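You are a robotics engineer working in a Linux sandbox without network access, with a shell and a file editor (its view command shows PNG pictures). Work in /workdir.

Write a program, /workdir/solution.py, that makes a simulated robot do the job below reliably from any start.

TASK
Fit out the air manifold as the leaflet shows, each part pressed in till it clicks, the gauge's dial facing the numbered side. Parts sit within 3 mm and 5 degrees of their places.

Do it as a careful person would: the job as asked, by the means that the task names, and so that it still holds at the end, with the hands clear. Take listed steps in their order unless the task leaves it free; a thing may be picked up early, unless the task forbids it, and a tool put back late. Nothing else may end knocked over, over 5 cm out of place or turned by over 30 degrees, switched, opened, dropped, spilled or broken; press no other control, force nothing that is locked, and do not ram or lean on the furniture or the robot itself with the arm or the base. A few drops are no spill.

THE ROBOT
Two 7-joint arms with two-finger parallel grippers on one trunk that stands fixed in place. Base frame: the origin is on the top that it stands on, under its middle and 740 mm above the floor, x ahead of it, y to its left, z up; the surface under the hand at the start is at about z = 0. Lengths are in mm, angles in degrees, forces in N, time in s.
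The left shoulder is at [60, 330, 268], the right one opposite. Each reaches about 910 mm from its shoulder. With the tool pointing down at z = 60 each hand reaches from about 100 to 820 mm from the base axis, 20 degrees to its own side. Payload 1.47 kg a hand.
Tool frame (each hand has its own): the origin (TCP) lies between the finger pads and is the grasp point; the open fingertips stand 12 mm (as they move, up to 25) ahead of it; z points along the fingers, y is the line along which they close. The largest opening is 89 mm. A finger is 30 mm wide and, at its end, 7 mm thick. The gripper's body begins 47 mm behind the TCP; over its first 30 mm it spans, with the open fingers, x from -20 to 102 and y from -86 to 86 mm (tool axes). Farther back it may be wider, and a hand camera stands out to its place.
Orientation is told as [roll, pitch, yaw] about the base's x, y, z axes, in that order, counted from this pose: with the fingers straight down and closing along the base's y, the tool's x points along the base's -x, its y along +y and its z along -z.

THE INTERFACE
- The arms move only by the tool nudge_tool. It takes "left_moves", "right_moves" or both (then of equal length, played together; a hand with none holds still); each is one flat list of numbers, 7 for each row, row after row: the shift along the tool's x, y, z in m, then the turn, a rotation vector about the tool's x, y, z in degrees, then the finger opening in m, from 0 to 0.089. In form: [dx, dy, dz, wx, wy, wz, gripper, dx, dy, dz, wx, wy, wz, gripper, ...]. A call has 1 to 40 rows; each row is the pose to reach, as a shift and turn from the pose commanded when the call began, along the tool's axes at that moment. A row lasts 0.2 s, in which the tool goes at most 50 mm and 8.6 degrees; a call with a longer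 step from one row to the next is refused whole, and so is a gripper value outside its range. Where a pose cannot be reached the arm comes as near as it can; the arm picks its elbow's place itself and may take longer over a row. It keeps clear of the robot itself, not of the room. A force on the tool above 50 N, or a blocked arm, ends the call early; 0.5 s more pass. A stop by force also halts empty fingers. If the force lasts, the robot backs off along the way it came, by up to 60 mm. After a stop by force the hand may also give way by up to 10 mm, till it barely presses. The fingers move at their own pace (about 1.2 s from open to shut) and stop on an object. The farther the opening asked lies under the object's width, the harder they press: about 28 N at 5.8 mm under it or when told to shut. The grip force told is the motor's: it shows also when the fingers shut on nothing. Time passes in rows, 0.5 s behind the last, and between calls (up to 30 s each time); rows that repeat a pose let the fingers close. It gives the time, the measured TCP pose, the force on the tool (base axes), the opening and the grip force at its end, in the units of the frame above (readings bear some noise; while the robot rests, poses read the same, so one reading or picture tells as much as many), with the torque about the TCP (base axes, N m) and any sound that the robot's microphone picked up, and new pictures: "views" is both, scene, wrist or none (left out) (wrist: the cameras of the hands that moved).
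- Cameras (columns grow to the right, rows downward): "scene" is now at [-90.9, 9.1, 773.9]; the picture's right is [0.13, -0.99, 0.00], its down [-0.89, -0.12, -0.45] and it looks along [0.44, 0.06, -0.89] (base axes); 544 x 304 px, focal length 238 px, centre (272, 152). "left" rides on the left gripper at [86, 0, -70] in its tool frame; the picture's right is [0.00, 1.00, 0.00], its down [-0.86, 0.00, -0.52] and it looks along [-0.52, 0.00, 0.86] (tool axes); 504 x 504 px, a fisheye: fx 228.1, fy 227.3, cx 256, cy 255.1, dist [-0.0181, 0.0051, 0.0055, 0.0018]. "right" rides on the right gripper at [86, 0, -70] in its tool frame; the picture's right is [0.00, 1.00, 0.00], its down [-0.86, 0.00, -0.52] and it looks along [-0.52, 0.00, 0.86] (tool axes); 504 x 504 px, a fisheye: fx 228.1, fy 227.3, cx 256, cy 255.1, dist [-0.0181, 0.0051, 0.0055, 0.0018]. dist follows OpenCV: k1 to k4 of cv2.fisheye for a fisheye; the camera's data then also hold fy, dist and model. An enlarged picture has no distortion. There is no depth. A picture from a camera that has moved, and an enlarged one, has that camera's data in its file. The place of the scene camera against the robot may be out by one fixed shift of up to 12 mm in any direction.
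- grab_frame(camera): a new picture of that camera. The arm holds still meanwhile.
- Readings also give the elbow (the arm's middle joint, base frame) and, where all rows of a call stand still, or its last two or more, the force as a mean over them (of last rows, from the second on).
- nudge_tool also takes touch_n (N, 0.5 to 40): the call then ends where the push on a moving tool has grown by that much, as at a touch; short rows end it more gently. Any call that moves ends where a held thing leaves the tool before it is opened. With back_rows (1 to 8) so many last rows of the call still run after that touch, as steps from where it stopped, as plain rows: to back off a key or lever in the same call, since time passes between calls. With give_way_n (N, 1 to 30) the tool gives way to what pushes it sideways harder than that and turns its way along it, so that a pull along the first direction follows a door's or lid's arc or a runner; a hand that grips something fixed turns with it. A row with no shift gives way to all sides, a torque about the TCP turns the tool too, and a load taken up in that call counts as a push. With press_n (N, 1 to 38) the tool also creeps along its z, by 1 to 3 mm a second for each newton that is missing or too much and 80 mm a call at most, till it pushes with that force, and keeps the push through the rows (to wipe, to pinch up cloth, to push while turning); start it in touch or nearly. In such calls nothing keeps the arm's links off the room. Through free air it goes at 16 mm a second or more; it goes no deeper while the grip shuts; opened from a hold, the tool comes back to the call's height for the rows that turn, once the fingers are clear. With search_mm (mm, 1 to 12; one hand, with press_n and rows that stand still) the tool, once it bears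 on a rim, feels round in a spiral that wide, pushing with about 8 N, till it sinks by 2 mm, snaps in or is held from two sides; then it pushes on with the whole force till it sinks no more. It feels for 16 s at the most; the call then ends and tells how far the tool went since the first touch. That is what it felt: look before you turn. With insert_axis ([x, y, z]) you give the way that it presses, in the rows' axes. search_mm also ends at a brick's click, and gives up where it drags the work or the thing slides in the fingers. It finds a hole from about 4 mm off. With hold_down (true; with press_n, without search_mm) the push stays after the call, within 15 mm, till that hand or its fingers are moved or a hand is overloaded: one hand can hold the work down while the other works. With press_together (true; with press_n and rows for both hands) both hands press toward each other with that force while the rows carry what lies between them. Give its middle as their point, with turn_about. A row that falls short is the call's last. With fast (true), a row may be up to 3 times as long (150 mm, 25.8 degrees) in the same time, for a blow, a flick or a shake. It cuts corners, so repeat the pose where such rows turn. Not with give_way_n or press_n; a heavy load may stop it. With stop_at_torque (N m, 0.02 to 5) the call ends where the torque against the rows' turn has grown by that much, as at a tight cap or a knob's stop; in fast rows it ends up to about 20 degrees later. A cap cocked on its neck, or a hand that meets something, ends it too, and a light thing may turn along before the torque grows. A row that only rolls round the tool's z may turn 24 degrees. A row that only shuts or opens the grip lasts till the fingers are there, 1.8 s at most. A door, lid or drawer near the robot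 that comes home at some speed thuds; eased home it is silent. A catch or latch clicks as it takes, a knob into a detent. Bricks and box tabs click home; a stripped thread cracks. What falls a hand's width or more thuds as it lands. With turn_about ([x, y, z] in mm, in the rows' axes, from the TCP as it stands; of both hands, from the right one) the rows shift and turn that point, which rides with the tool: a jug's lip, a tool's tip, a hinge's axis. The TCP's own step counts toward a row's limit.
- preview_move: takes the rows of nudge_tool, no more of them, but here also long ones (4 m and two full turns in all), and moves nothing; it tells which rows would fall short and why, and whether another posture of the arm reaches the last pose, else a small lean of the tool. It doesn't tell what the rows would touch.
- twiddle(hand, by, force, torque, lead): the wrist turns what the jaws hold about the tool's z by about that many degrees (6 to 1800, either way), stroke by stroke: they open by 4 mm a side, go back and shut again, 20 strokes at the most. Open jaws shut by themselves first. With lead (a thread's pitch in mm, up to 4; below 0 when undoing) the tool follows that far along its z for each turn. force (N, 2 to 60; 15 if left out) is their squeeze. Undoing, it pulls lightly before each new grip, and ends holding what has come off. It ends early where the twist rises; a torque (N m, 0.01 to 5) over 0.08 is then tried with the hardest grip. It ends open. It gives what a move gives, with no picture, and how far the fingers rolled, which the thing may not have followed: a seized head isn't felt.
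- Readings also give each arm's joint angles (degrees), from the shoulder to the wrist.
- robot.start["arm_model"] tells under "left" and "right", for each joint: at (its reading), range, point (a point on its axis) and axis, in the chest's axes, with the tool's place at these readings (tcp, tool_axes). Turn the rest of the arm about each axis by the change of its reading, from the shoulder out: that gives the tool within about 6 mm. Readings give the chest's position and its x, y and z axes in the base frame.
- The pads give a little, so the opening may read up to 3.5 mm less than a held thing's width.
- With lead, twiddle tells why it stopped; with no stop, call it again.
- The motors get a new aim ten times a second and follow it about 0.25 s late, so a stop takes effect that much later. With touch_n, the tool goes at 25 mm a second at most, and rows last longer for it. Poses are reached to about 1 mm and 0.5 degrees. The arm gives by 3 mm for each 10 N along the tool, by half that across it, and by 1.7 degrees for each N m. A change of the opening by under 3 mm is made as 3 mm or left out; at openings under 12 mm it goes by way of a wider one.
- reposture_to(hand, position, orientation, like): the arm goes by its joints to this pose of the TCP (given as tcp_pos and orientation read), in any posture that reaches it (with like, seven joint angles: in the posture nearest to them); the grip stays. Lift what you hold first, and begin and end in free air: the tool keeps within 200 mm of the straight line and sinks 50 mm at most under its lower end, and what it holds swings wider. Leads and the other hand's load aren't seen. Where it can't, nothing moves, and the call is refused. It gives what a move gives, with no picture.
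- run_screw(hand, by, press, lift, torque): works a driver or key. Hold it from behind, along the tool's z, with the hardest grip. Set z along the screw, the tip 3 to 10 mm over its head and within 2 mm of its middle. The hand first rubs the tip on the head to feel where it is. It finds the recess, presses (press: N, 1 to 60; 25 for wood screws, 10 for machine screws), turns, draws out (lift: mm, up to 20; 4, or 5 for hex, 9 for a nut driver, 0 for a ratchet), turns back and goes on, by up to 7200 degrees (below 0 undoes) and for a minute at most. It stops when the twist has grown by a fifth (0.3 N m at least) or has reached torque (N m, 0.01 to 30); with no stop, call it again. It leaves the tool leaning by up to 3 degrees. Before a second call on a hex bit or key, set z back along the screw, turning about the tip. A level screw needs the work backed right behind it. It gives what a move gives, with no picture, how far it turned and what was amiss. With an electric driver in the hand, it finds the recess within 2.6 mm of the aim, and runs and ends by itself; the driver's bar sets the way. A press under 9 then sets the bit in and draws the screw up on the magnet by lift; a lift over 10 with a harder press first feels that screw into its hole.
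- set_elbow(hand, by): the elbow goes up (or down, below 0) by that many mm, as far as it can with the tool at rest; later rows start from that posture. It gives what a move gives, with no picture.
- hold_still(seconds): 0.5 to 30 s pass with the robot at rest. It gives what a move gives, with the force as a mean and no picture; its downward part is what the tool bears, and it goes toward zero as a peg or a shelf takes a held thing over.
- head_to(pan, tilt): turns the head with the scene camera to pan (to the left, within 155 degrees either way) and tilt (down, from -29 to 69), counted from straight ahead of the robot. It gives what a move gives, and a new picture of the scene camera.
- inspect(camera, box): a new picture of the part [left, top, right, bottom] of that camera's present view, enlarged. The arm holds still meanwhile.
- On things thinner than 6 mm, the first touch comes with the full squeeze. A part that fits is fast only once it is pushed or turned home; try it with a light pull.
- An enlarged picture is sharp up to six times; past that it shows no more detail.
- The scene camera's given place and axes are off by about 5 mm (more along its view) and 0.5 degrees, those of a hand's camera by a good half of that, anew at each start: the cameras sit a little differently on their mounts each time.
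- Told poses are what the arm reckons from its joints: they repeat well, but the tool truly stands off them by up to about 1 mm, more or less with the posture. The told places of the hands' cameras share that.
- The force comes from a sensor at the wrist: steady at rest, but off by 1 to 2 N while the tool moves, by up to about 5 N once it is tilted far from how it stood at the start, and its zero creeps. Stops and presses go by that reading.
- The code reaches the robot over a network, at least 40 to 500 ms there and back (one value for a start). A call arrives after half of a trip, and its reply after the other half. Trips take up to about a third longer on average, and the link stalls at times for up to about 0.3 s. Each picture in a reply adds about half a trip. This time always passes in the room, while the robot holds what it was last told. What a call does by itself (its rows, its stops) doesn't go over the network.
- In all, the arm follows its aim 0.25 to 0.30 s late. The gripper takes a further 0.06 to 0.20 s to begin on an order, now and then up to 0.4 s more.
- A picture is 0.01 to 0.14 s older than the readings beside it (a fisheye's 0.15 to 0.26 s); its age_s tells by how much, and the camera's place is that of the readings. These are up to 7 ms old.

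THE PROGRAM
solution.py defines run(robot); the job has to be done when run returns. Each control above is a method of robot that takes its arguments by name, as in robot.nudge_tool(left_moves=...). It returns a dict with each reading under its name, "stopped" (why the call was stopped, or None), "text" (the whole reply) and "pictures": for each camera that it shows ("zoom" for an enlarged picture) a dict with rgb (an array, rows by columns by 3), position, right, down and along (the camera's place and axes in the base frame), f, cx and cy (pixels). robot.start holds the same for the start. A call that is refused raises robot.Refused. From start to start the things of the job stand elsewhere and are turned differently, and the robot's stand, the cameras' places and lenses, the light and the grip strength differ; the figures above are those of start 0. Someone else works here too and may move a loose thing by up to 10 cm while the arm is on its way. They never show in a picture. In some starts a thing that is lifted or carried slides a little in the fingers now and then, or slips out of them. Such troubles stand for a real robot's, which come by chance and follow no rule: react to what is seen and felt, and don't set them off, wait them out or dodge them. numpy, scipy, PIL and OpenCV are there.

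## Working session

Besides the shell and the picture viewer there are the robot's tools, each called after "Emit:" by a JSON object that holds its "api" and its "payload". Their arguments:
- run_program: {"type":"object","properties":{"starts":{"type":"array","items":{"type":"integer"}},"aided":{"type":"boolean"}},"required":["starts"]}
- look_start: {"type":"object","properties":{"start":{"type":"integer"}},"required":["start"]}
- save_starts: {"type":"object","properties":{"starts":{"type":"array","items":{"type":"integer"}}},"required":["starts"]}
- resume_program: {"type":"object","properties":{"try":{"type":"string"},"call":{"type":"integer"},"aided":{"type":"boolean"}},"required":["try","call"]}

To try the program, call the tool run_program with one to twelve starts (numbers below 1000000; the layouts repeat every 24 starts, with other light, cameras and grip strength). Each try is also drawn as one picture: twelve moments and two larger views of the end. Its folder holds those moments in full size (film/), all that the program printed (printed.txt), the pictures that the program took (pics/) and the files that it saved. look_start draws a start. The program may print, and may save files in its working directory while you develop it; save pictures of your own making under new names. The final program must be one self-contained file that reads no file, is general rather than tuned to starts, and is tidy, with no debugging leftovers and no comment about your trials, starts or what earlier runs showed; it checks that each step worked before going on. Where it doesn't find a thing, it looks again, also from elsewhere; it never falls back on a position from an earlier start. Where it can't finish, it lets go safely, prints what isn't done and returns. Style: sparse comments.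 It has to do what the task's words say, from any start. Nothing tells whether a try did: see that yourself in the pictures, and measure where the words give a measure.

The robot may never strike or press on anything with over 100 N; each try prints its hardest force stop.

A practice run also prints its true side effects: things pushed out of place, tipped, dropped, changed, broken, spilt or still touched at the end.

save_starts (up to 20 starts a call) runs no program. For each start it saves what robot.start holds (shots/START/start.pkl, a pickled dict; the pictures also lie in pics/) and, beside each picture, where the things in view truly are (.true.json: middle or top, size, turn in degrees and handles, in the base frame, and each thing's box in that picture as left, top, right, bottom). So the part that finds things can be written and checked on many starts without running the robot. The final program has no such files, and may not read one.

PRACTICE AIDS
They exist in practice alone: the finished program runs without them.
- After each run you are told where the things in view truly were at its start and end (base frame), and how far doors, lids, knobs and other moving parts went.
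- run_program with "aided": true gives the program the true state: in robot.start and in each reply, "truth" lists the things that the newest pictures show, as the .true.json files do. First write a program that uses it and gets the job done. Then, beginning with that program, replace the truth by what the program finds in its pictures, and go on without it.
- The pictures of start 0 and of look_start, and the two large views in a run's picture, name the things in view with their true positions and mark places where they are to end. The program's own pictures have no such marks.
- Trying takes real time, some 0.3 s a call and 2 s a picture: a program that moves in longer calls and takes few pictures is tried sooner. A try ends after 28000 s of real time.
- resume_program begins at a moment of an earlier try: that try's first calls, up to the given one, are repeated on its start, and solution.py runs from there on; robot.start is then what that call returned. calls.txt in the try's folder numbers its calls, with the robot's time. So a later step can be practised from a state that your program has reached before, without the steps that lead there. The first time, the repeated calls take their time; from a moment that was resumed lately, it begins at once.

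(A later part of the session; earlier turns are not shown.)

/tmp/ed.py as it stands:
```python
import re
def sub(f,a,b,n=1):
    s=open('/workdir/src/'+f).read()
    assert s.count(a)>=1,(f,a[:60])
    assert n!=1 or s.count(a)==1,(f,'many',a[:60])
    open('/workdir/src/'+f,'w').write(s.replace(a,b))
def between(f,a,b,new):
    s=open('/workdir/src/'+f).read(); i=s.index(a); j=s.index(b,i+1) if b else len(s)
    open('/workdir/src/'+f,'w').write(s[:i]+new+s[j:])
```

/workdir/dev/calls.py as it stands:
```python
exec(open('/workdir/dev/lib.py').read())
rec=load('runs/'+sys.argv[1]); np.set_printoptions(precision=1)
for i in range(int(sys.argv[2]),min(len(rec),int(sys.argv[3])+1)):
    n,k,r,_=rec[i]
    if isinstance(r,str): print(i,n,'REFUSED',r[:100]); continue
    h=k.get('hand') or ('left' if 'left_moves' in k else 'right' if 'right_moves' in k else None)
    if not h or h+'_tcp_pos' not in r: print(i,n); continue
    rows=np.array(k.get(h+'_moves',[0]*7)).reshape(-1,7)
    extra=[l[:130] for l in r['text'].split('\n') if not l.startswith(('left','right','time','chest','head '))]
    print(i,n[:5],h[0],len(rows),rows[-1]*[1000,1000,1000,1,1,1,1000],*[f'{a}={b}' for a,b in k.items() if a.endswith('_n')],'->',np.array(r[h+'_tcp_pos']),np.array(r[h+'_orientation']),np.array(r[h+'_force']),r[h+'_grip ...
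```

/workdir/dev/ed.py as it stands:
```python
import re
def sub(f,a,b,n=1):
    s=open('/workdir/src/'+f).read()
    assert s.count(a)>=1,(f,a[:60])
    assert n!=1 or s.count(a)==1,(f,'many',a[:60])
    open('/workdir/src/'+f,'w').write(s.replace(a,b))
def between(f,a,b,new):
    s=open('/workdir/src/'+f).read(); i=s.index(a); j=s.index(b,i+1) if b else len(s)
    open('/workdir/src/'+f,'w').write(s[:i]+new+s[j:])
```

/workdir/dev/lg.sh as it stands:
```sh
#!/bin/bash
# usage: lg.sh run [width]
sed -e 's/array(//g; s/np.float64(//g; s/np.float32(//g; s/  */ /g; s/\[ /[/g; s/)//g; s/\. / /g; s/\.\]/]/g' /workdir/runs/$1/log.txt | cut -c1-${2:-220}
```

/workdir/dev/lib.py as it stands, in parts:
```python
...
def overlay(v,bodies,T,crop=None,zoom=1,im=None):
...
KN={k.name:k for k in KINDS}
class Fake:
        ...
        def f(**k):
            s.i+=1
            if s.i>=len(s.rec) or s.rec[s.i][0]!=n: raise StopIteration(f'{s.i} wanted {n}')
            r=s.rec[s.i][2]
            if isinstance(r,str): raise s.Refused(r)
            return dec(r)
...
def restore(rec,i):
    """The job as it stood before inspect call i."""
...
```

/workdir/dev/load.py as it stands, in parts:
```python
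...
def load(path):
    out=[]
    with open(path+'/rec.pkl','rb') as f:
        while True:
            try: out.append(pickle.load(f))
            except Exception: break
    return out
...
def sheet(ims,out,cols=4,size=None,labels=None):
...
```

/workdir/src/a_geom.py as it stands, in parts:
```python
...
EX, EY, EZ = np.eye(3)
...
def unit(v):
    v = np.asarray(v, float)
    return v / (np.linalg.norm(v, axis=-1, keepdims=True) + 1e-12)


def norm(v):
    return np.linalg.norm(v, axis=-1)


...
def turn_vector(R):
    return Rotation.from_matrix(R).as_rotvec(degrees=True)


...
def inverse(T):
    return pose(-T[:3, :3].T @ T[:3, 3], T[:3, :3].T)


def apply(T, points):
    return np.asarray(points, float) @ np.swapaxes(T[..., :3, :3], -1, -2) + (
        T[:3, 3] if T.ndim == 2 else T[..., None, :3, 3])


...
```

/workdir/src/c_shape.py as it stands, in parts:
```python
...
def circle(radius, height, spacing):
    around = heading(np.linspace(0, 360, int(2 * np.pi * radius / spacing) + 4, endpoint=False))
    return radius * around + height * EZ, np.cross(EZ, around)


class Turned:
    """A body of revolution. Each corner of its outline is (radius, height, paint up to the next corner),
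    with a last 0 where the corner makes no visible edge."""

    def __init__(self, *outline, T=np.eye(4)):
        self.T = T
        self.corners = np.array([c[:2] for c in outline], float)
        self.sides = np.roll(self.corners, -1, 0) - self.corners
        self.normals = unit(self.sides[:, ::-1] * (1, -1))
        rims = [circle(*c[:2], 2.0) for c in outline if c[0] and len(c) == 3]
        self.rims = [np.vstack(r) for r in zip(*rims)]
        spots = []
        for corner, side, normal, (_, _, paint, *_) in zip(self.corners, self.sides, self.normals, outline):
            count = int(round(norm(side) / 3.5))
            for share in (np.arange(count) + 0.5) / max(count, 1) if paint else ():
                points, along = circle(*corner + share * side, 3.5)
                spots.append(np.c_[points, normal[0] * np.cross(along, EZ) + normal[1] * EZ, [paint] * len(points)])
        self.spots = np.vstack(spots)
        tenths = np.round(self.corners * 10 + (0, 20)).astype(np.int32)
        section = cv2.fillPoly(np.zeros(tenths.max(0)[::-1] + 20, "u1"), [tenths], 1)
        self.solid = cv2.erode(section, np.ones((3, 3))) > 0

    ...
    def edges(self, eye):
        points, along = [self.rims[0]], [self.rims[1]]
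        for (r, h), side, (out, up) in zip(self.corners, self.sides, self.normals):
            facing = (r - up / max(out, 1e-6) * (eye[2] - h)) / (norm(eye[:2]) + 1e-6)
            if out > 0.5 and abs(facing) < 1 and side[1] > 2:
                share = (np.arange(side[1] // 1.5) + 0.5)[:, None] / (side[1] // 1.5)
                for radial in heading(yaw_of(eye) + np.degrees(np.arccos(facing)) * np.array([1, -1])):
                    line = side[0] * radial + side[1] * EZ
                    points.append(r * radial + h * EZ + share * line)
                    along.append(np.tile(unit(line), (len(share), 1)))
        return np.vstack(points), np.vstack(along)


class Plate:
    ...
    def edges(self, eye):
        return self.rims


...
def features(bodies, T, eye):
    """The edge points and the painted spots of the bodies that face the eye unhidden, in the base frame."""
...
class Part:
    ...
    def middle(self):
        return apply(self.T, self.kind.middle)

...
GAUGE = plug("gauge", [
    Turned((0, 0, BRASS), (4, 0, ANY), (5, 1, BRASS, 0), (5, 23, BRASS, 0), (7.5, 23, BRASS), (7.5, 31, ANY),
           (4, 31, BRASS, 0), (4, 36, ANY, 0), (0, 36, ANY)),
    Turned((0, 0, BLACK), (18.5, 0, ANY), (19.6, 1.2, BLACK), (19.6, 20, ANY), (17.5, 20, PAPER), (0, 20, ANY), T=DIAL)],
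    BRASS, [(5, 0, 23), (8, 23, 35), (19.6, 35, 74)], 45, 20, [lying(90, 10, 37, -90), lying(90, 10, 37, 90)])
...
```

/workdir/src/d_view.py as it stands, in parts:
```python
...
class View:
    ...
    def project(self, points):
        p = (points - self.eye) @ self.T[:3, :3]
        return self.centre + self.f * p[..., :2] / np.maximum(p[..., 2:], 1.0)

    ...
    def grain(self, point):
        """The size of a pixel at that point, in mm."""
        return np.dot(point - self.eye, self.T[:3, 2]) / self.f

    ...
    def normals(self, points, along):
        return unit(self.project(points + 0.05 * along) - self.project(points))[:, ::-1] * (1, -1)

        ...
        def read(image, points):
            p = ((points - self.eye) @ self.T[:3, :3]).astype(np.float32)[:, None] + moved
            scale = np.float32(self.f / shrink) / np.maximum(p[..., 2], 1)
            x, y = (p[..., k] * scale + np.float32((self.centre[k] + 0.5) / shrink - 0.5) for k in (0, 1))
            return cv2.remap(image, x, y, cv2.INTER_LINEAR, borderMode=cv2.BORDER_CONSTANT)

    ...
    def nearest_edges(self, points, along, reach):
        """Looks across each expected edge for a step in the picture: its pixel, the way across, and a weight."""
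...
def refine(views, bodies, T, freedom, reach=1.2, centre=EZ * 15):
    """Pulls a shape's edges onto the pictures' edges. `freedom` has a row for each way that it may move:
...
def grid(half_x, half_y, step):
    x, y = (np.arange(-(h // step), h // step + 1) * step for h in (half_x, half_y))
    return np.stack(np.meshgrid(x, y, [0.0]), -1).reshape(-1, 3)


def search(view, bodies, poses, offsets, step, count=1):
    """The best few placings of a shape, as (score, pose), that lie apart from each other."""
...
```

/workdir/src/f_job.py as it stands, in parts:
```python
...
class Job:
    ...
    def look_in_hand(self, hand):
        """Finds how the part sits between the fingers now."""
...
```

```bash
cd /workdir && dev/lg.sh 019_start8 150 | sed -n '/== blue/,$p' | grep -v "^ down\|^ take" | head -70; echo; dev/lg.sh 019_start0 170 | sed -n '/== hose/,$p' | grep -v "^ down\|^ take" | head -80
```

```text
== blue collet 1 251 214.2 91
examine blue collet [('blue ', [425.2, -48.7, 9.8], 0.88, 0.83, 0]
grasp right head 2.0 33.5 0.8
second [425.3 -48.9 7.6] [0.1 -0.2 -2.3] 0.61 0.9
port 1 [0.1 0 -0.3] -0.03 0.83
in hand blue collet [-0 0.5 -0.2] [0.4 -1.2 -0 ] 0.78 0.78
 insert (0, 0 depth 2.0 of 5 [-0.1 -0.1] [-0.3 -0.7 0.1]
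 press 10 [317.3 161.2 78.4] [-1 -2.5 8.9] False
 insert (1.3, 0 depth 1.9 of 5 [0 -1.1] [-0.1 -0.2 0.7]
 press 10 [317 160.5 74.7] [1.5 2.7 0.9] False
 top [-0.2 -0.3 1.8] [0 0 0.8] False
 press 34 [317.9 157.9 79.5] [-1 -3.3 29.5] True
HOME blue collet 1 True 0.4 [-2.4 -4.9]
== hose tail 1 325 273.8 124
examine hose tail [('hose ', [266.6, -219 , 9 ], 0.65, 0.52, 97]
grasp left stem 0.0 24.0 -3.5
second [266.4 -218.6 8.5] [-0.2 0.5 -0.5] 0.47 97.1
in hand hose tail [1 0.1 -0.6] [0 -1.4 0.2] 0.6 0.6
meet [337.6 -72.6 152.5] [0.8 -0.1 -0.6] [-0.4 0.8 -0.4] (0.6979600722045951, np.int64(208
in hand hose tail [-0.1 0.2 0.4] [-0 -0.2 -0 ] 0.58 0.58
taker sees [0.3 0.4 -1.5] 0.51
 in 0.1709853165645141 [0.3 -0.1 -0.2] [0.3 -0.1 0.6]
port 1 [0.1 0.1 0.6] -0.01 0.77
in hand hose tail [-0 0.8 0.1] [-0.3 -1.2 0 ] 0.52 0.52
 insert (0, 0 depth 18.2 of 19 [-0.1 0.5] [0.2 2.7 0.5]
 top [0.9 0.4 1.6] [0.4 0.2 0.3] False
 press 34 [319.1 158.3 107.2] [-2.6 -4.5 30.1] True
HOME hose tail 1 True 0.1 [-1.5 -4.2]
== small cartridge 3 425 352.1 167
examine small cartridge [('small', [437.6, 286.7, 8.5], 0.9, 0.78, 1]
grasp left head 0.8 33.6 -1.9
second [437.5 286.7 10.9] [-0 0 2.4] 0.74 0.6
port 3 [0 -0.1 0.5] 0.06 0.81
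in hand small cartridge [-0.3 -0.4 -0.6] [0.2 -0.4 -0 ] 0.78 0.78
 insert (0, 0 depth 9.9 of 10 [-0 0.3] [-0.1 -0.2 -0.4]
 top [0.4 0.3 2.1] [-0.2 0.1 1 ] False
 press 34 [317.2 77.7 72.1] [-4.1 1.5 31.3] True
HOME small cartridge 3 True 1.0 [-4.7 4.1]
== orange collet 3 480 401.6 193
examine orange collet [('orang', [435.7, -151.7, 9.1], 0.85, 0.86, 1]
grasp left head 5.3 29.14 2.3
second [435.7 -151.4 8.7] [0 0.2 -0.4] 0.63 1.4
port 3 [-0 0 0.3] -0.03 0.77
in hand orange collet [-0.6 0.5 0.8] [-0 -1.7 -0 ] 0.83 0.83
 insert (0, 0 depth 1.1 of 5 [-0.2 -0 ] [-0.5 -0.4 0.5]
 press 10 [316.1 75 80.1] [-2.5 1.2 8.7] False
 insert (1.3, 0 depth 0.6 of 5 [-0.3 0.3] [-0.1 0.3 0.4]
 press 10 [316.8 73.1 81.6] [-0.2 1.7 10.5] False
 insert (-1.3, 0 depth 1.4 of 5 [0 0.1] [-0.6 -0.1 0.2]
 press 10 [315.9 75.6 75.7] [-0.3 -2.8 1 ] False
 top [-0.8 1 2.1] [0.1 -0.7 1.1] False
 press 34 [316.3 78.6 80 ] [-1.4 1.8 30.5] True
HOME orange collet 3 True 0.9 [-6.1 5.4]
== gauge 3 572 463.8 229
examine gauge [('gauge', [167.1, -101.9, 10.6], 0.8, 0.71, 87, ('gauge', [171 , -123.1, 10.3], 0.29, 0.19, 89]
grasp left stem 0.0 20.0 -3.2
second [167 -101.8 10.3] [-0.1 0 -0.3] 0.42 87.3
TROUBLE the gauge has moved
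examine gauge [('gauge', [166.2, -102.2, 10.9], 0.77, 0.72, 87, ('gauge', [170.5, -126.7, 9.9], 0.31, 0.13, 93, ('gauge', [144.3, -133.7, 9.9], 0.33, 
grasp left stem 0.0 20.0 -3.5
second [165.9 -102.4 10.9] [-0.3 -0.2 -0.1] 0.5 89.1
in hand gauge [-0.5 -0.2 0.9] [-0.4 0.9 -0.1] 0.32 0.32
meet [339.2 31.6 150.1] [0.5 -0.2 -0.8] [-0.4 0.8 -0.4] (1.004428887962448, np.int64(282
in hand gauge [0.2 -0 0.7] [-0.3 -0 0.5] 0.35 0.35
taker sees [0.1 -0.1 0.4] 0.54
 in -0.08776496034153378 [0.1 0.2 0.2] [0.4 -0.5 0.4]
REFUSED 261 reposture_to it found no way there; nothing moved
 go: reposture_to was refused: it found no way there; nothing moved
port 3 [-0.3 -0.6 0.5] -0.02 0.81
in hand gauge [0.1 -0.6 -0 ] [0.6 -2 -0.2] 0.65 0.65

== hose tail 1 352 313.0 134
examine hose tail [('hose ', [260.5, -48.6, 9.6], 0.65, 0.53, 97]
grasp left move 21.2 17.8 17.8
second [260.4 -48.5 8.8] [-0 0.1 -0.8] 0.52 95.2
in hand hose tail [0.1 -0.7 -0.1] [-0.1 0.6 -0.8] 0.59 0.58
examine hose tail [('hose ', [149.5, 1.7, 9.5], 0.59, 0.57, 96]
grasp left stem 0.0 24.0 -3.0
second [149.3 1.7 9.2] [-0.1 -0 -0.3] 0.55 95.5
in hand hose tail [0.2 -0.1 0.3] [-0 0.4 -0.1] 0.62 0.62
posture off 163 [29.2 0 -29.2 0 -0.3 -0.3 0.2] [9.7 -0.3 38.8 137.3 48.6 27.6 97.5]
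meet [360.3 -60.6 156.6] [-0 -0.5 -0.9] [-0 0.9 -0.4] (0.8308199238936864, np.int64(194
in hand hose tail [0.9 0.2 -0.8] [0 -0 0.2] 0.61 0.61
taker sees [-0.5 -2 -0.5] 0.49
 in -0.025645997706910232 [-0.2 0 0 ] [-0.1 0 -0.1]
port 1 [0.8 -0.4 -0.2] -0.02 0.8
in hand hose tail [1 0.9 -0.1] [-0.1 1.9 0 ] 0.63 0.62
 insert (0, 0 depth 18.8 of 19 [0.1 0.1] [-0.1 0 -0.6]
 top [0.8 1.3 1.9] [-0.2 -0.5 0.5] False
 press 34 [326.8 156.2 107.6] [-1.8 -3.8 29.7] True
HOME hose tail 1 True 0.5 [-1.5 -4.3]
== small cartridge 3 496 431.2 192
examine small cartridge [('small', [431 , 100.7, 10.8], 0.89, 0.77, 1]
grasp right head 2.3 33.6 -0.8
second [430.8 100.6 11.2] [-0.1 -0.2 0.4] 0.7 0.5
port 3 [0.1 -0.3 -0.4] 0.02 0.89
in hand small cartridge [-0.2 1 1.2] [0.2 -0.2 0 ] 0.79 0.78
 insert (0, 0 depth 9.7 of 10 [0.2 0.2] [-0.1 0 -0.6]
 top [0.2 0.5 1.7] [-0.6 -0.3 0.8] False
 press 34 [326.6 75.5 71.4] [-1.9 -2 30 ] True
HOME small cartridge 3 True 0.3 [-3.8 -5.4]
== orange collet 3 557 476.1 215
examine orange collet [('orang', [168.3, 86.4, 8.2], 0.86, 0.85, 1]
grasp right head 3.8 29.14 0.4
second [168.2 86.3 8.2] [-0 -0.2 -0 ] 0.75 0.9
port 3 [-0.1 0.1 -0.4] -0.02 0.81
in hand orange collet [-0.2 0.4 1 ] [-0.2 -1.5 -0 ] 0.82 0.82
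 insert (0, 0 depth 1.8 of 5 [-0.1 0 ] [-0.4 -0.4 0 ]
 press 10 [325.6 73.6 79.9] [-1.7 -3 8.3] False
 insert (1.3, 0 depth 1.2 of 5 [-1.2 -0.2] [-0.3 -0.4 0.4]
 press 10 [325.1 76.1 81.5] [-1.5 -1.8 9.7] False
 insert (-1.3, 0 depth 5.5 of 5 [-0.4 0.4] [0.1 0.1 -0.1]
 top [-0.6 0 1.8] [-0.6 -0.4 0.2] False
 press 34 [325.6 74.8 79.7] [-1.3 -2.5 30.1] True
HOME orange collet 3 True 0.6 [-4.3 -6 ]
== gauge 3 634 538.3 248
examine gauge [('gauge', [383.7, -221.3, 10.8], 0.8, 0.58, 88, ('gauge', [400.3, -193.1, 10 ], 0.33, 0.24, 91]
grasp right stem 6.5 20.0 3.9
second [383.1 -220.8 9.8] [-0.6 0.5 -1 ] 0.47 88.1
in hand gauge [-1 0.2 0.6] [-1 1.4 0.1] 0.51 0.51
meet [346.1 -126.4 153 ] [0 0.4 -0.9] [-0.4 -0.8 -0.4] (1.392102166817134, np.int64(201
in hand gauge [-0 -0.3 0.4] [0.7 0.5 -0.3] 0.47 0.47
taker sees [0.5 -0.6 -0.6] 0.54
 in 0.057785144797301506 [-0.1 0.2 -0.2] [0.4 -0.1 0.4]
port 3 [-0.9 0.1 0.8] -0.03 0.81
in hand gauge [-3.6 -0.8 3.3] [0 -15.1 -0.3] 0.63 0.39
 insert (0, 0 depth -0.4 of 19 [0.4 -0.1] [0 0 0.4]
 press 10 [325.8 81.1 128.6] [-2.3 0.9 10.1] False
 insert (1.3, 0 depth 8.7 of 19 [0.2 -2.1] [-0.5 -3 -0.4]
 press 10 [325.8 76.2 111.5] [-0.8 -4 4.8] False
 press 32 [327.1 76.2 111 ] [-1.5 3.1 29.6] False
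 top [-0.5 -0.3 -3.8] [-0.1 -0.1 0.1] False
TROUBLE the gauge is not in port 3
survey [('blue ', 250.0, -248.0, 0.74, ('blue ', 104.0, -56.0, 0.74, ('large', 436.0, 51.0, 0.69, ('large', 61.0, 115.0, 0.64, ('orang', 120.0, 207.0, 0.64, ('small', 186
examine gauge [('gauge', [392.1, 467.3, 41.4], 0.51, 0.31, 0, ('gauge', [421.5, 460.7, 10 ], 0.24, 0.25, 90, ('gauge', [364.7, 461.8, 11.1], 0.25, 0.22, 92]
examine gauge [('gauge', [394.8, 467.1, 57.5], 0.5, 0.4, 0, ('gauge', [421.5, 460.7, 10 ], 0.24, 0.25, 90, ('gauge', [364.7, 461.8, 11.1], 0.25, 0.22, 92]
TROUBLE the gauge is not where it was seen
examine gauge [('gauge', [470.1, 108 , 9.6], 0.51, 0.34, 90]
examine gauge [('gauge', [470.1, 108 , 9.6], 0.51, 0.34, 90, ('gauge', [452.3, 49.9, 26.2], 0.31, 0.26, 87, ('gauge', [416.4, 65.2, 10.1], 0.31, 0.12, 91]
TROUBLE the gauge is not where it was seen
examine gauge [('gauge', [206.4, 302.8, 10.1], 0.35, 0.3, 91, ('gauge', [183 , 313.2, 10.1], 0.34, 0.23, 90, ('gauge', [205.5, 258.9, 10.4], 0.24, 0.26, 91]
examine gauge [('gauge', [191.6, 273.9, 41.3], 0.2, 0.57, 1, ('gauge', [207.2, 302.7, 25.2], 0.35, 0.31, 91, ('gauge', [183 , 313.2, 10.1], 0.34, 0.23, 90]
TROUBLE the gauge is not where it was seen
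examine gauge [('gauge', [473 , 81.7, 41.3], 0.24, 0.6, 3, ('gauge', [471.2, 108.6, 9.8], 0.46, 0.29, 90, ('gauge', [447.2, 134.3, 10 ], 0.28, 0.14, 88]
examine gauge [('gauge', [472.7, 106 , 25.4], 0.3, 0.4, 88, ('gauge', [472.1, 70.5, 57.3], 0.25, 0.27, 2, ('gauge', [447.2, 134.3, 10 ], 0.28, 0.14, 88]
TROUBLE the gauge is not where it was seen
examine gauge [('gauge', [275.6, 467.5, 41.4], 0.28, 0.35, 0, ('gauge', [244.2, 461.6, 9.3], 0.2, 0.23, 88, ('gauge', [313.4, 460.4, 10.6], 0.26, 0.19, 89]
examine gauge [('gauge', [258.9, 463.1, 26.1], 0.27, 0.31, 88, ('gauge', [301.6, 460.1, 10 ], 0.31, 0.22, 89, ('gauge', [205.8, 481.4, 10.1], 0.26, 0.21, 91]
TROUBLE the gauge is not where it was seen
examine gauge [('gauge', [452.5, 527 , 42 ], 0.3, 0.25, 1, ('gauge', [486.8, 529.5, 9.6], 0.24, 0.23, 91, ('gauge', [431.7, 521.8, 10.2], 0.25, 0.17, 89]
examine gauge [('gauge', [456.6, 529.6, 41.7], 0.29, 0.33, 1, ('gauge', [448.9, 478 , 57.3], 0.35, 0.21, 1, ('gauge', [425.4, 477.9, 9.5], 0.26, 0.24, 91]
```

```bash
cd /workdir && python3 dev/calls.py 019_start0 262 292 | sed 's/  */ /g; s/stopped in row.*/touch/' | cut -c1-170; cat > /tmp/t.py <<'E'
exec(open('/workdir/dev/lib.py').read())
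rec=load('runs/019_start0')
I=[i for i in range(248,295) if rec[i][0]=='inspect']
print(I); ims=[]
for i in I[:8]:
    job,hand,v=restore(rec,i); ims.append(v.rgb)
sheet(ims,'/tmp/a.png',4,0.55,I)
E
python3 /tmp/t.py
```

```text
262 repos l 1 [0 0 0 0 0 0 0] -> [420.1 286.3 280.2] [-27.9 -2.6 -20.4] [-0.2 0. 0. ] 33.6
263 repos l 1 [0 0 0 0 0 0 0] -> [395. -14.6 188.7] [-64.8 7.2 -21.7] [0.5 0. 0.2] 33.6
264 preview_move
265 inspect
266 inspect
267 nudge l 2 [ 0.9 0.7 23.4 0.8 -0.7 -0.1 34. ] -> [384.8 -32.5 178.3] [-65.4 6.9 -21.1] [ 0.3 -0.1 0.3] 33.6
268 nudge l 10 [ 0. 0. 35. 0. 0. 0. 34.] touch_n=4 -> [372. -62. 163.9] [-65.8 6.8 -21.2] [ 0.4 -0.1 0.4] 33.6
269 nudge l 4 [ 0. 0. 0. 0. 0. 0. 13.] -> [372.3 -61.9 164.4] [-65.9 6.8 -21.2] [0.4 0.2 0.9] 19.9
270 nudge r 3 [ 0. 0. 0. -0. -0. 0. 22.6] -> [ 345.9 -126.1 152.7] [ 7.3 -24.5 65.4] [-0.5 0.1 -0.5] 22.8
271 nudge r 4 [ 0. -0. -60. -0. -0. 0. 22.6] -> [ 343.4 -152. 206.9] [ 7.6 -24.4 65.3] [-0.6 0. -0.4] 22.8
272 repos r 1 [0 0 0 0 0 0 0] -> [ 260.1 -399.8 400.7] [ 0.2 -0.1 0.1] [ 0. 0.3 -0.6] 22.8
273 repos l 1 [0 0 0 0 0 0 0] -> [256.5 -61.4 190.1] [ 27. -3.9 150.6] [ 0.6 0.1 -0.3] 19.9
274 repos l 1 [0 0 0 0 0 0 0] -> [326.4 75.2 145.5] [ 0.1 0. 89.8] [ 0. 0. -0.6] 19.9
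275 preview_move
276 inspect
277 inspect
278 nudge l 4 [-6.2 1.6 7.9 -0. 15.1 0.4 13. ] -> [324.8 81.1 137.7] [ 0. 15.4 89.7] [-0.1 -0.1 -0.6] 19.9
279 nudge l 13 [-7.3 0. 27. 0. 0. 0. 13. ] touch_n=6 -> [325.1 81.1 128.9] [ 0. 15.4 89.7] [0. 0. 0.4] 19.9 touch
280 nudge l 6 [ 0. 0. 0. 0. 0. 0. 13.] press_n=10 give_way_n=3 -> [325.8 81.1 128.6] [ 0.1 15.7 89.6] [-2.3 0.9 10.1] 19.9
281 nudge l 2 [ 1.4 0. -4.9 0. 0. 0. 13. ] -> [324.4 81.7 128.7] [ 0.1 15.3 89.7] [-0.3 -0.2 -0.1] 19.9
282 nudge l 2 [ 1.3 0. -4.8 0. 0. 0. 13. ] -> [324.4 81.5 133.8] [ 0.1 15.3 89.7] [ 0. 0. -0.6] 19.9
283 nudge l 2 [ 2.8 -0.2 -3.5 0.1 -0.1 0.2 13. ] -> [324.4 79.4 138.1] [ 0.2 15.3 89.2] [-0.2 0. -0.9] 19.9
284 nudge l 13 [-7.3 0. 27. 0. 0. 0. 13. ] touch_n=6 -> [324.8 77.8 120.1] [ 0. 15.8 88.9] [-0.5 -3. -0.4] 19.9 touch
285 nudge l 6 [ 0. 0. 0. 0. 0. 0. 13.] press_n=10 give_way_n=3 -> [325.8 76.2 111.5] [-0.3 16.1 89.2] [-0.8 -4. 4.8] 19.9
286 nudge l 2 [ 0.7 -0. -2.3 0. 0. 0. 13. ] -> [325.3 76.1 111.7] [-0.5 16. 89.1] [ 1.2 -4.8 0.2] 19.9
287 nudge l 6 [ 0. 0. 0. 0. 0. 0. 13.] press_n=32 give_way_n=3 -> [327.1 76.2 111. ] [ 0.6 16.3 89.5] [-1.5 3.1 29.6] 19.9
288 nudge l 2 [ 4.2 0.1 -14.2 0. 0. 0. 13. ] -> [322.3 76.6 111. ] [ 1.2 16. 89.4] [ 0.7 -5.5 1.9] 19.9
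289 nudge l 3 [ 0. 0. 0. 0. 0. 0. 26.9] -> [322.2 76.6 111. ] [ 1.1 16. 89.4] [ 0.1 -0.2 -0.2] 27.1
290 nudge l 3 [ 10.2 0.8 -35.6 0.1 0. 0. 26.9] -> [321.6 78.4 146.3] [ 1.4 15.1 89.6] [ 0. -0.2 -0.3] 27.1
291 nudge l 2 [ 2.2 -0.6 -1.2 0.2 0.9 0.2 26.9] -> [321.9 76. 148.1] [ 1. 15.8 89.4] [-0.1 0. -0.2] 27.1
292 nudge l 4 [0. 0. 0. 0. 0. 0. 0.] -> [322.1 76.1 148.2] [ 1. 15.8 89.4] [-0.1 0. -0.3] 0.0
[251, 254, 259, 265, 266, 276, 277]
```

View /tmp/a.png

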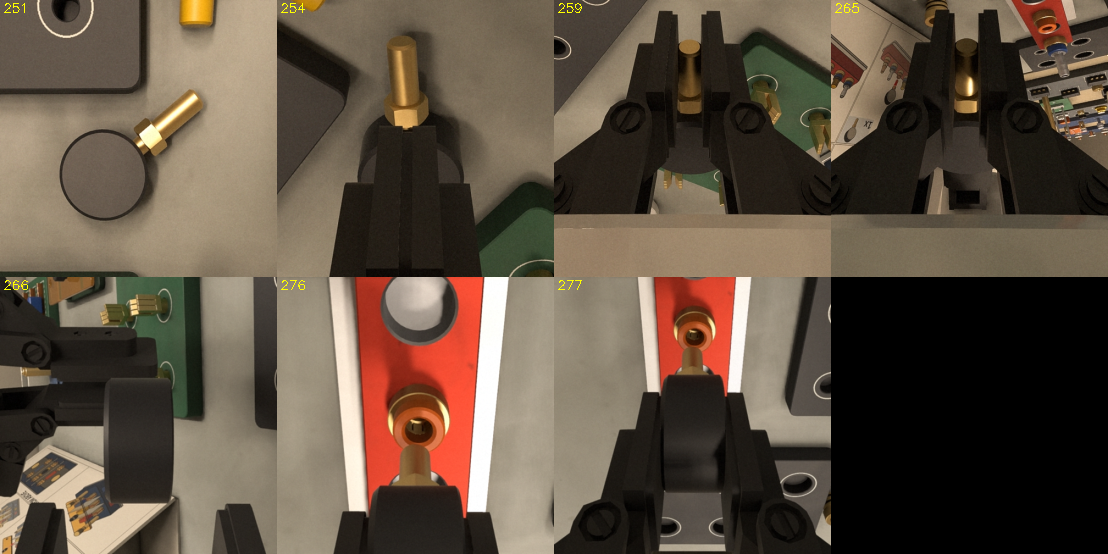

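```bash
cd /workdir && python3 dev/calls.py 019_start0 293 298 | sed 's/  */ /g; s/stopped in row.*/touch/' | cut -c1-170; dev/lg.sh 019_start8 150 | tail -12;  python3 dev/calls.py 019_start8 264 277 | sed 's/  */ /g; s/stopped in row.*/touch/' | cut -c1-170; sed -n '285,296p' runs/019_start0/calls.txt | tr '\n' ';'; ls runs/019_start0/film; cat > /tmp/t.py <<'E'
exec(open('/workdir/dev/lib.py').read())
ims=[]
for run,i in (('019_start0',277),('019_start8',None)):
    rec=load('runs/'+run)
    i=i or [i for i in range(len(rec)) if rec[i][0]=='inspect'][-1]
    job,hand,v=restore(rec,i); T0=hand.T@hand.load.T; print(hand.load.T)
    ims.append(overlay(v,GAUGE.bodies,T0)); job.look_in_hand(hand); ims.append(overlay(v,GAUGE.bodies,hand.T@hand.load.T))
sheet([i[40:400,110:400] for i in ims],'/tmp/a.png',4,1)
E
python3 /tmp/t.py
```

```text
293 nudge l 4 [ 0.6 -3.3 3. 1.1 -16. -0.2 0. ] -> [325.2 75.3 145.4] [-0.1 0. 89.3] [-0.2 0.1 0. ] 0.0
294 nudge l 6 [-0. 0. 19.1 -0. -0. 0. 0. ] touch_n=4 -> [324.9 74.9 126.3] [ 0. 0. 89.3] [-0.1 -0.1 0.1] 0.0
295 nudge l 3 [ 0. 0. 0. -0. -0. 0. 7.] -> [324.9 74.9 126.5] [-0.1 0. 89.3] [-0.1 0. 0. ] 7.9
296 nudge l 2 [ 0.2 -0.9 -19.4 0. 0.1 -0.5 7. ] -> [325.7 74.6 145.3] [ 0. -0.1 89.8] [ 0. -0.1 0. ] 7.9
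297 repos l 1 [0 0 0 0 0 0 0] -> [325.7 140.2 330. ] [-0.1 14.9 90.1] [ 0. 0. -0.1] 7.9
298 inspect
taker sees [0.1 -0.1 0.4] 0.54
 in -0.08776496034153378 [0.1 0.2 0.2] [0.4 -0.5 0.4]
 take gauge 20 20.1 [0.4 -0.7 0.5]
REFUSED 261 reposture_to it found no way there; nothing moved
 go: reposture_to was refused: it found no way there; nothing moved
port 3 [-0.3 -0.6 0.5] -0.02 0.81
in hand gauge [0.1 -0.6 -0 ] [0.6 -2 -0.2] 0.65 0.65
 insert (0, 0 depth 18.7 of 19 [0.1 0.6] [0.4 2.3 0.1]
 press 32 [316 78.2 102.5] [-0.9 -2.4 27.2] True
 top [-0.1 -0.5 0.1] [-0.1 -0.2 0.7] True
HOME gauge 3 True 0.1 [-0.1 -0.5]
end 694 568.5 279
264 preview_move
265 inspect
266 inspect
267 nudge r 2 [-0.6 0.6 11. -0.6 2. 0.3 13. ] -> [315.9 78.9 134. ] [ 0.6 1.9 88.9] [ 0.3 -0.3 -1. ] 20.1
268 nudge r 13 [-1. -0.3 28. 0. 0. 0. 13. ] touch_n=6 -> [316.3 79.1 106.2] [ 0.6 1.5 89. ] [0.4 2.3 0.1] 20.1
269 nudge r 6 [ 0. 0. 0. 0. 0. 0. 13.] press_n=32 give_way_n=3 -> [316. 78.2 102.5] [ 0.4 1. 88.9] [-0.9 -2.4 27.2] 20.1 heard: snap
270 nudge r 2 [ 0.2 0.1 -13.6 0. 0. 0. 13. ] -> [314.4 76.5 102.3] [ 0.4 1.2 88.7] [ 5.1 5.3 -2.9] 20.1
271 nudge r 3 [ 0. 0. 0. 0. 0. 0. 27.1] -> [314.4 76.5 102.3] [ 0.4 1.2 88.7] [ 0.5 -0.2 -0.4] 26.7
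272 nudge r 3 [ 0.8 0.3 -37. 0. 0. 0. 27.1] -> [311.8 76.5 138.8] [ 0.9 2.2 88.7] [ 0.5 -0.3 -0.3] 26.7
273 nudge r 2 [-0. -2.6 -0.5 0.5 -1. -0. 27.1] -> [315.1 76.3 139.6] [ 0.4 1.2 88.7] [ 0.3 -0.1 -0.5] 26.7
274 nudge r 4 [0. 0. 0. 0. 0. 0. 0.] -> [315.1 76.3 139.5] [ 0.4 1.2 88.7] [ 0.5 -0.1 -0.4] 0.0
275 nudge r 2 [-0.9 -2. 1.2 0.4 -1.2 -0. 0. ] -> [317.1 77.1 138.7] [-0.1 0.1 88.7] [ 0.2 -0.4 -0.5] 0.0
276 nudge r 4 [-0. 0. 12. 0. 0. 0. 0.] touch_n=4 -> [316.3 76.8 130.2] [ 0. 0.2 88.7] [-0.1 -0.2 0.7] 0.0 touch
277 nudge r 2 [ 0.1 0. -20. 0. 0. 0. 0. ] -> [316.7 76.9 150.3] [-0.1 0.1 88.7] [ 0.4 0.1 -0.4] 0.0
285 621.2 s nudge_tool;286 622.7 s nudge_tool;287 624.9 s nudge_tool;288 626.4 s nudge_tool;289 628.6 s nudge_tool;290 630.4 s nudge_tool;291 631.8 s nudge_tool;292 634.1 s nudge_tool;293 635.9 s nudge_tool;294 638.2 s nudge_tool;295 640.3 s nudge_tool;296 641.8 s nudge_tool;00_0s.png
01_24s.png
02_59s.png
03_84s.png
04_149s.png
05_192s.png
06_269s.png
07_334s.png
08_467s.png
09_583s.png
10_762s.png
11_814s.png
[[-1.   -0.    0.   -0.25]
 [-0.    1.   -0.    0.  ]
 [-0.   -0.   -1.   70.41]
 [ 0.    0.    0.    1.  ]]
in hand gauge [-3.63 -0.8   3.34] [  0.02 -15.13  -0.33] 0.63 0.39
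[[-1.   -0.   -0.    0.02]
 [-0.    1.   -0.    0.  ]
 [ 0.    0.   -1.   69.95]
 [ 0.    0.    0.    1.  ]]
in hand gauge [ 0.06 -0.63 -0.02] [ 0.62 -2.04 -0.24] 0.65 0.65
```

View /tmp/a.png

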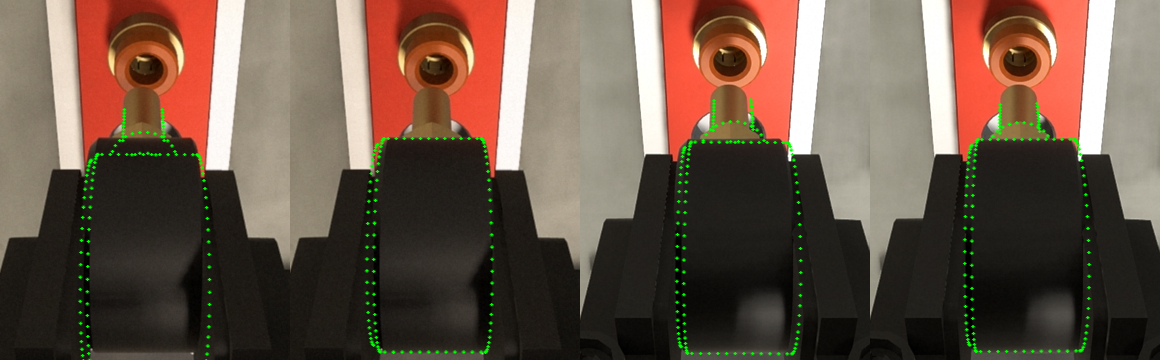

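```bash
cd /workdir && cat > /tmp/t.py <<'E'
exec(open('/workdir/dev/ed.py').read())
sub('c_shape.py','with a last 0 where the corner makes no visible edge."""','with a last 0 where the corner shows only as part of the silhouette."""')
sub('c_shape.py','''        rims = [circle(*c[:2], 2.0) for c in outline if c[0] and len(c) == 3]
        self.rims = [np.vstack(r) for r in zip(*rims)]
''','''        rims = []
        for i, corner in enumerate(outline):
            if corner[0]:
                points, along = circle(*corner[:2], 2.0)
                faces = [n[0] * np.cross(along, EZ) + n[1] * EZ for n in self.normals[[i - 1, i]]]
                rims.append((points, along, np.stack(faces, 1), np.full(len(points), len(corner) == 3)))
        self.rims = [np.concatenate(r) for r in zip(*rims)]
''')
sub('c_shape.py','''        points, along = [self.rims[0]], [self.rims[1]]
''','''        points, along, faces, crisp = self.rims
        shown = crisp | (np.einsum("nfk,nk->nf", faces, eye - points).prod(1) < 0)
        points, along = [points[shown]], [along[shown]]
''')
E
python3 /tmp/t.py; cat > dev/tune2.py <<'E'
exec(open('/workdir/dev/lib.py').read())
# joint fit of rim corrections from in-hand and second looks
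D={}
for run in sys.argv[1:]:
    rec=load('runs/'+run)
    for i in range(len(rec)):
        if rec[i][0]=='inspect' and rec[i][3] and rec[i][3]['middle']:
            s=rec[i][3]; h=s['hands'][rec[i][1]['camera']]
            if h['load'] and rec[i-1][0]=='inspect' and h['load'][1][2,2]<-0.99:
                job,hand,v=restore(rec,i); k=hand.load.kind; T=hand.T@hand.load.T
                fr=np.diag([3,3,3,.01,.01,.01]); offs=np.vstack([grid(2,2,1)+z*EZ for z in range(-4,5)])
                T,q=max((refine([v],k.bodies,P,fr,centre=k.middle) for _,P in search(v,k.bodies,[T],offs,1.0,3)),key=lambda f:f[1])
                T2,q2=refine([v],k.bodies,T,np.diag([3,3,3,5,5,5]),0.4,centre=k.middle)
                D.setdefault(k.name,[]).append((v,T,q,hand.T,turn_vector(T2[:3,:3]@T[:3,:3].T)@hand.T[:3,:3],apply(inverse(hand.T)@T,k.middle)-hand.load.middle()))
out=[]
for name,L in D.items():
    k=KN[name]; B=k.bodies
    print(name,np.array([l[2] for l in L]),'tilt',np.array([l[4][1] for l in L]).round(1),'off',np.mean([l[5] for l in L],0))
    for body in B[:1]:
      rh=np.c_[norm(body.rims[0][:,:2]),body.rims[0][:,2]].round(2); txt=[]
      for r,h in sorted(set(map(tuple,rh)),key=lambda a:a[::-1]):
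        A=[];b=[];tot=0;w=0
        for v,T,q,*_ in L:
            F=T@body.T; f=features(B,T,v.eye); loc=apply(inverse(F),f.edges); m=(np.abs(norm(loc[:,:2])-r)<.01)&(np.abs(loc[:,2]-h)<.01)
            if not m.any(): continue
            e=f.edges[m]; g=v.grain(e[0]); px,ac,me=v.nearest_edges(e,f.along[m],0.3/g); u=v.project(e); rad=unit(loc[m]*(1,1,0))@F[:3,:3].T
            A.append(np.c_[((v.project(e+rad)-u)*ac).sum(1),((v.project(e+F[:3,2])-u)*ac).sum(1)]*(me*g)[:,None]); b.append(((px-u)*ac).sum(1)*me*g); tot+=m.sum(); w+=me.sum()
        if A:
            A=np.vstack(A);b=np.concatenate(b); x=np.linalg.solve(A.T@A+0.5*np.eye(2),A.T@b); txt.append(f'({r},{h})>({r+x[0]:.2f},{h+x[1]:.2f}) m{w/tot:.2f}')
      print('   ','; '.join(txt))
    out+= [overlay(l[0],B,l[1],190,1) for l in L[:1]]
sheet(out,'/tmp/a.png',3,1)
E
python3 dev/tune2.py 019_start0 019_start8 018_start0
```

```text
large cartridge [0.77 0.77 0.76] tilt [-0.1 -0.1  0.3] off [-0.43  0.52  0.71]
    (7.4,0.0)>(7.39,-0.01) m0.14; (12.4,0.7)>(12.41,0.70) m0.94; (12.4,2.8)>(12.42,2.76) m0.93; (12.4,4.5)>(12.45,4.71) m0.96; (12.4,8.2)>(12.44,8.21) m0.93; (12.4,10.1)>(12.52,10.28) m0.98; (7.4,11.6)>(7.55,11.82) m0.63; (9.5,13.0)>(9.49,12.88) m0.86; (14.05,13.7)>(13.97,13.48) m0.65; (9.5,21.9)>(9.47,21.95) m0.92; (14.05,22.6)>(14.05,22.60) m0.89; (10.3,23.0)>(10.32,22.99) m0.85; (13.65,23.0)>(13.65,22.99) m0.97
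blue collet [0.7  0.68 0.75] tilt [-1.3 -1.2 -1. ] off [ 0.74  0.25 -0.91]
    (7.3,0.0)>(7.33,0.02) m0.56; (9.55,0.5)>(9.35,0.62) m0.51; (7.3,8.8)>(7.36,8.98) m0.84; (11.75,9.1)>(11.70,9.23) m0.90; (7.3,15.8)>(7.37,15.72) m0.91; (11.75,16.2)>(11.76,16.13) m0.86; (8.45,17.0)>(8.51,17.01) m0.89; (10.95,17.0)>(10.99,16.96) m0.91
hose tail [0.56 0.55] tilt [ 0.5 -0.3] off [ 1.19  1.04 -0.92]
    (6.0,0.0)>(5.98,-0.01) m0.08; (7.0,0.0)>(7.07,0.15) m0.90; (9.0,23.4)>(8.98,23.36) m0.55; (3.85,24.0)>(3.83,23.98) m0.17; (5.6,25.0)>(5.59,25.07) m0.87; (9.0,25.0)>(9.00,24.99) m0.62; (6.4,39.0)>(6.41,39.04) m0.73; (6.4,45.0)>(6.41,44.98) m0.74; (3.85,51.0)>(3.85,51.02) m0.79; (5.3,51.0)>(5.29,50.96) m0.86
small cartridge [0.78 0.74] tilt [-0.1 -0.5] off [0.02 0.31 0.11]
    (10.15,0.7)>(10.15,0.74) m0.93; (10.15,2.8)>(10.16,2.77) m0.95; (10.15,4.5)>(10.19,4.68) m0.94; (10.15,8.2)>(10.23,8.26) m0.94; (10.15,10.1)>(10.22,10.17) m0.96; (5.15,11.6)>(5.18,11.71) m0.65; (7.25,13.0)>(7.18,12.97) m0.83; (11.8,13.7)>(11.66,13.50) m0.64; (7.25,21.9)>(7.20,21.97) m0.94; (11.8,22.6)>(11.83,22.58) m0.86; (8.05,23.0)>(8.07,22.97) m0.91; (11.4,23.0)>(11.42,23.04) m0.98
orange collet [0.75 0.69] tilt [-1.4 -1.8] off [0.57 0.42 0.12]
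    (7.37,0.5)>(7.31,0.70) m0.57; (5.12,8.8)>(5.21,8.95) m0.82; (9.57,9.1)>(9.49,9.14) m0.90; (5.12,15.8)>(5.15,15.73) m0.94; (9.57,16.2)>(9.60,16.14) m0.86; (6.27,17.0)>(6.32,17.00) m0.90; (8.77,17.0)>(8.83,16.96) m0.93
gauge [0.47 0.52] tilt [ 1.1 -0.6] off [-1.75 -0.53  4.52]
    (5.0,1.0)>(5.00,0.98) m0.66; (7.5,23.0)>(7.49,22.99) m0.48; (7.5,31.0)>(7.55,30.96) m0.47
```

View /tmp/a.png

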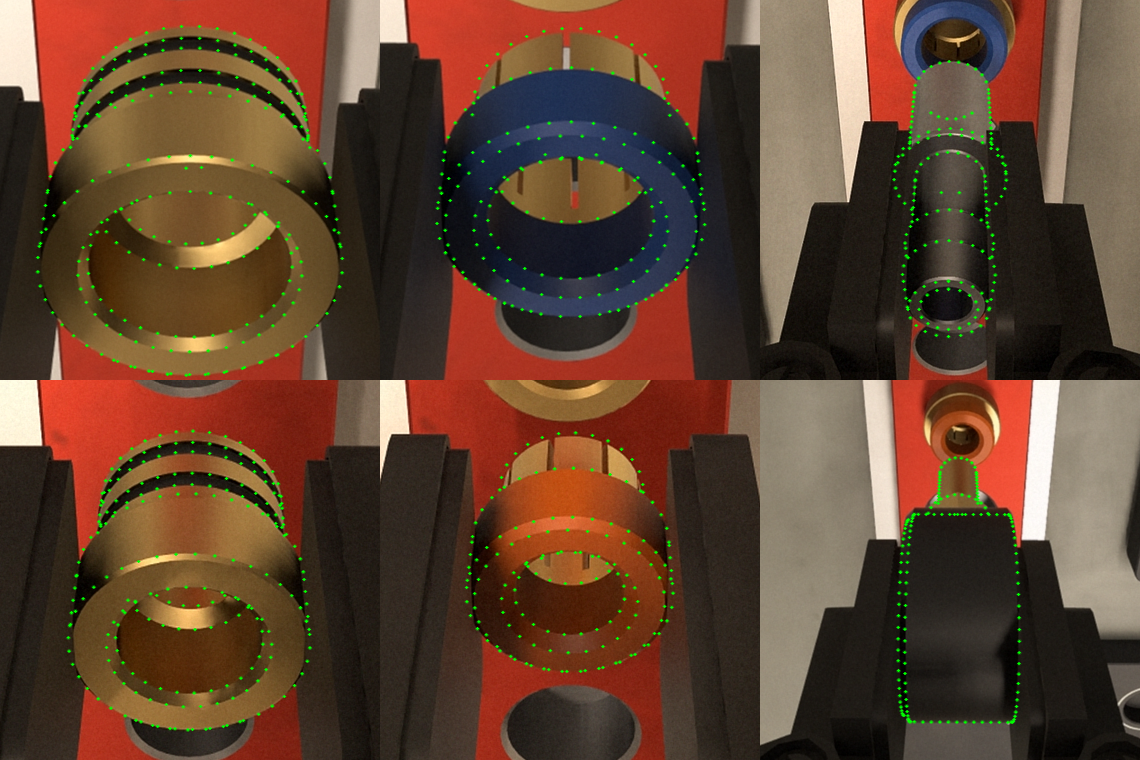

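```bash
cd /workdir && cat > /tmp/t.py <<'E'
exec(open('/workdir/dev/lib.py').read())
print([(t['name'],t['size']) for t in load('runs/016_start8')[0][2]['truth'] if any(w in t['name'] for w in('gauge','tail','stopper','silencer','collet'))][:14])
ims=[]
for run,lo in (('019_start0',248),('019_start8',236)):
    rec=load('runs/'+run); I=[i for i in range(lo,min(len(rec),280)) if rec[i][0]=='inspect']; print(I)
    for j in (0,4):
        job,hand,v=restore(rec,I[j])
        if j==0: T=max((p for p in job.room.loose if p.kind is GAUGE),key=lambda p:p.score).T
        else: T=hand.partner.T@hand.partner.load.T
        offs=np.vstack([grid(4,4,1)+z*EZ for z in range(-3,4)])
        T,q=max((refine([v],GAUGE.bodies,P,np.diag([3,3,3,4,4,4.]),centre=GAUGE.middle) for _,P in search(v,GAUGE.bodies,[T],offs,1.0,4)),key=lambda f:f[1])
        print(q,T[:3,3]); ims.append(overlay(v,GAUGE.bodies,T,190,1.5))
sheet(ims,'/tmp/a.png',2,1)
E
python3 /tmp/t.py
```

```text
[('blue release collet', [24.0, 24.0, 17.0]), ('blue release collet', [24.0, 24.0, 17.0]), ('orange release collet', [19.0, 19.0, 17.0]), ('blue release collet', [24.0, 24.0, 17.0]), ('orange release collet', [19.0, 19.0, 17.0]), ('push-in hose tail', [18.0, 18.0, 51.0]), ('push-in hose tail', [18.0, 18.0, 51.0]), ('yellow blanking stopper', [20.0, 20.0, 42.0]), ('sintered bronze silencer', [18.0, 16.0, 49.0]), ('black pressure gauge', [39.0, 20.0, 74.0])]
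[251, 254, 259, 265, 266, 276, 277]
0.6713383669523695 [ 411.77 -197.56    8.36]
0.6266144150981795 [ 346.63 -121.29  134.85]
[236, 239, 244, 251, 252, 265, 266]
0.7206216392950462 [ 153.93 -136.99    8.92]
0.5812678429223063 [343.83  31.95 132.95]
```

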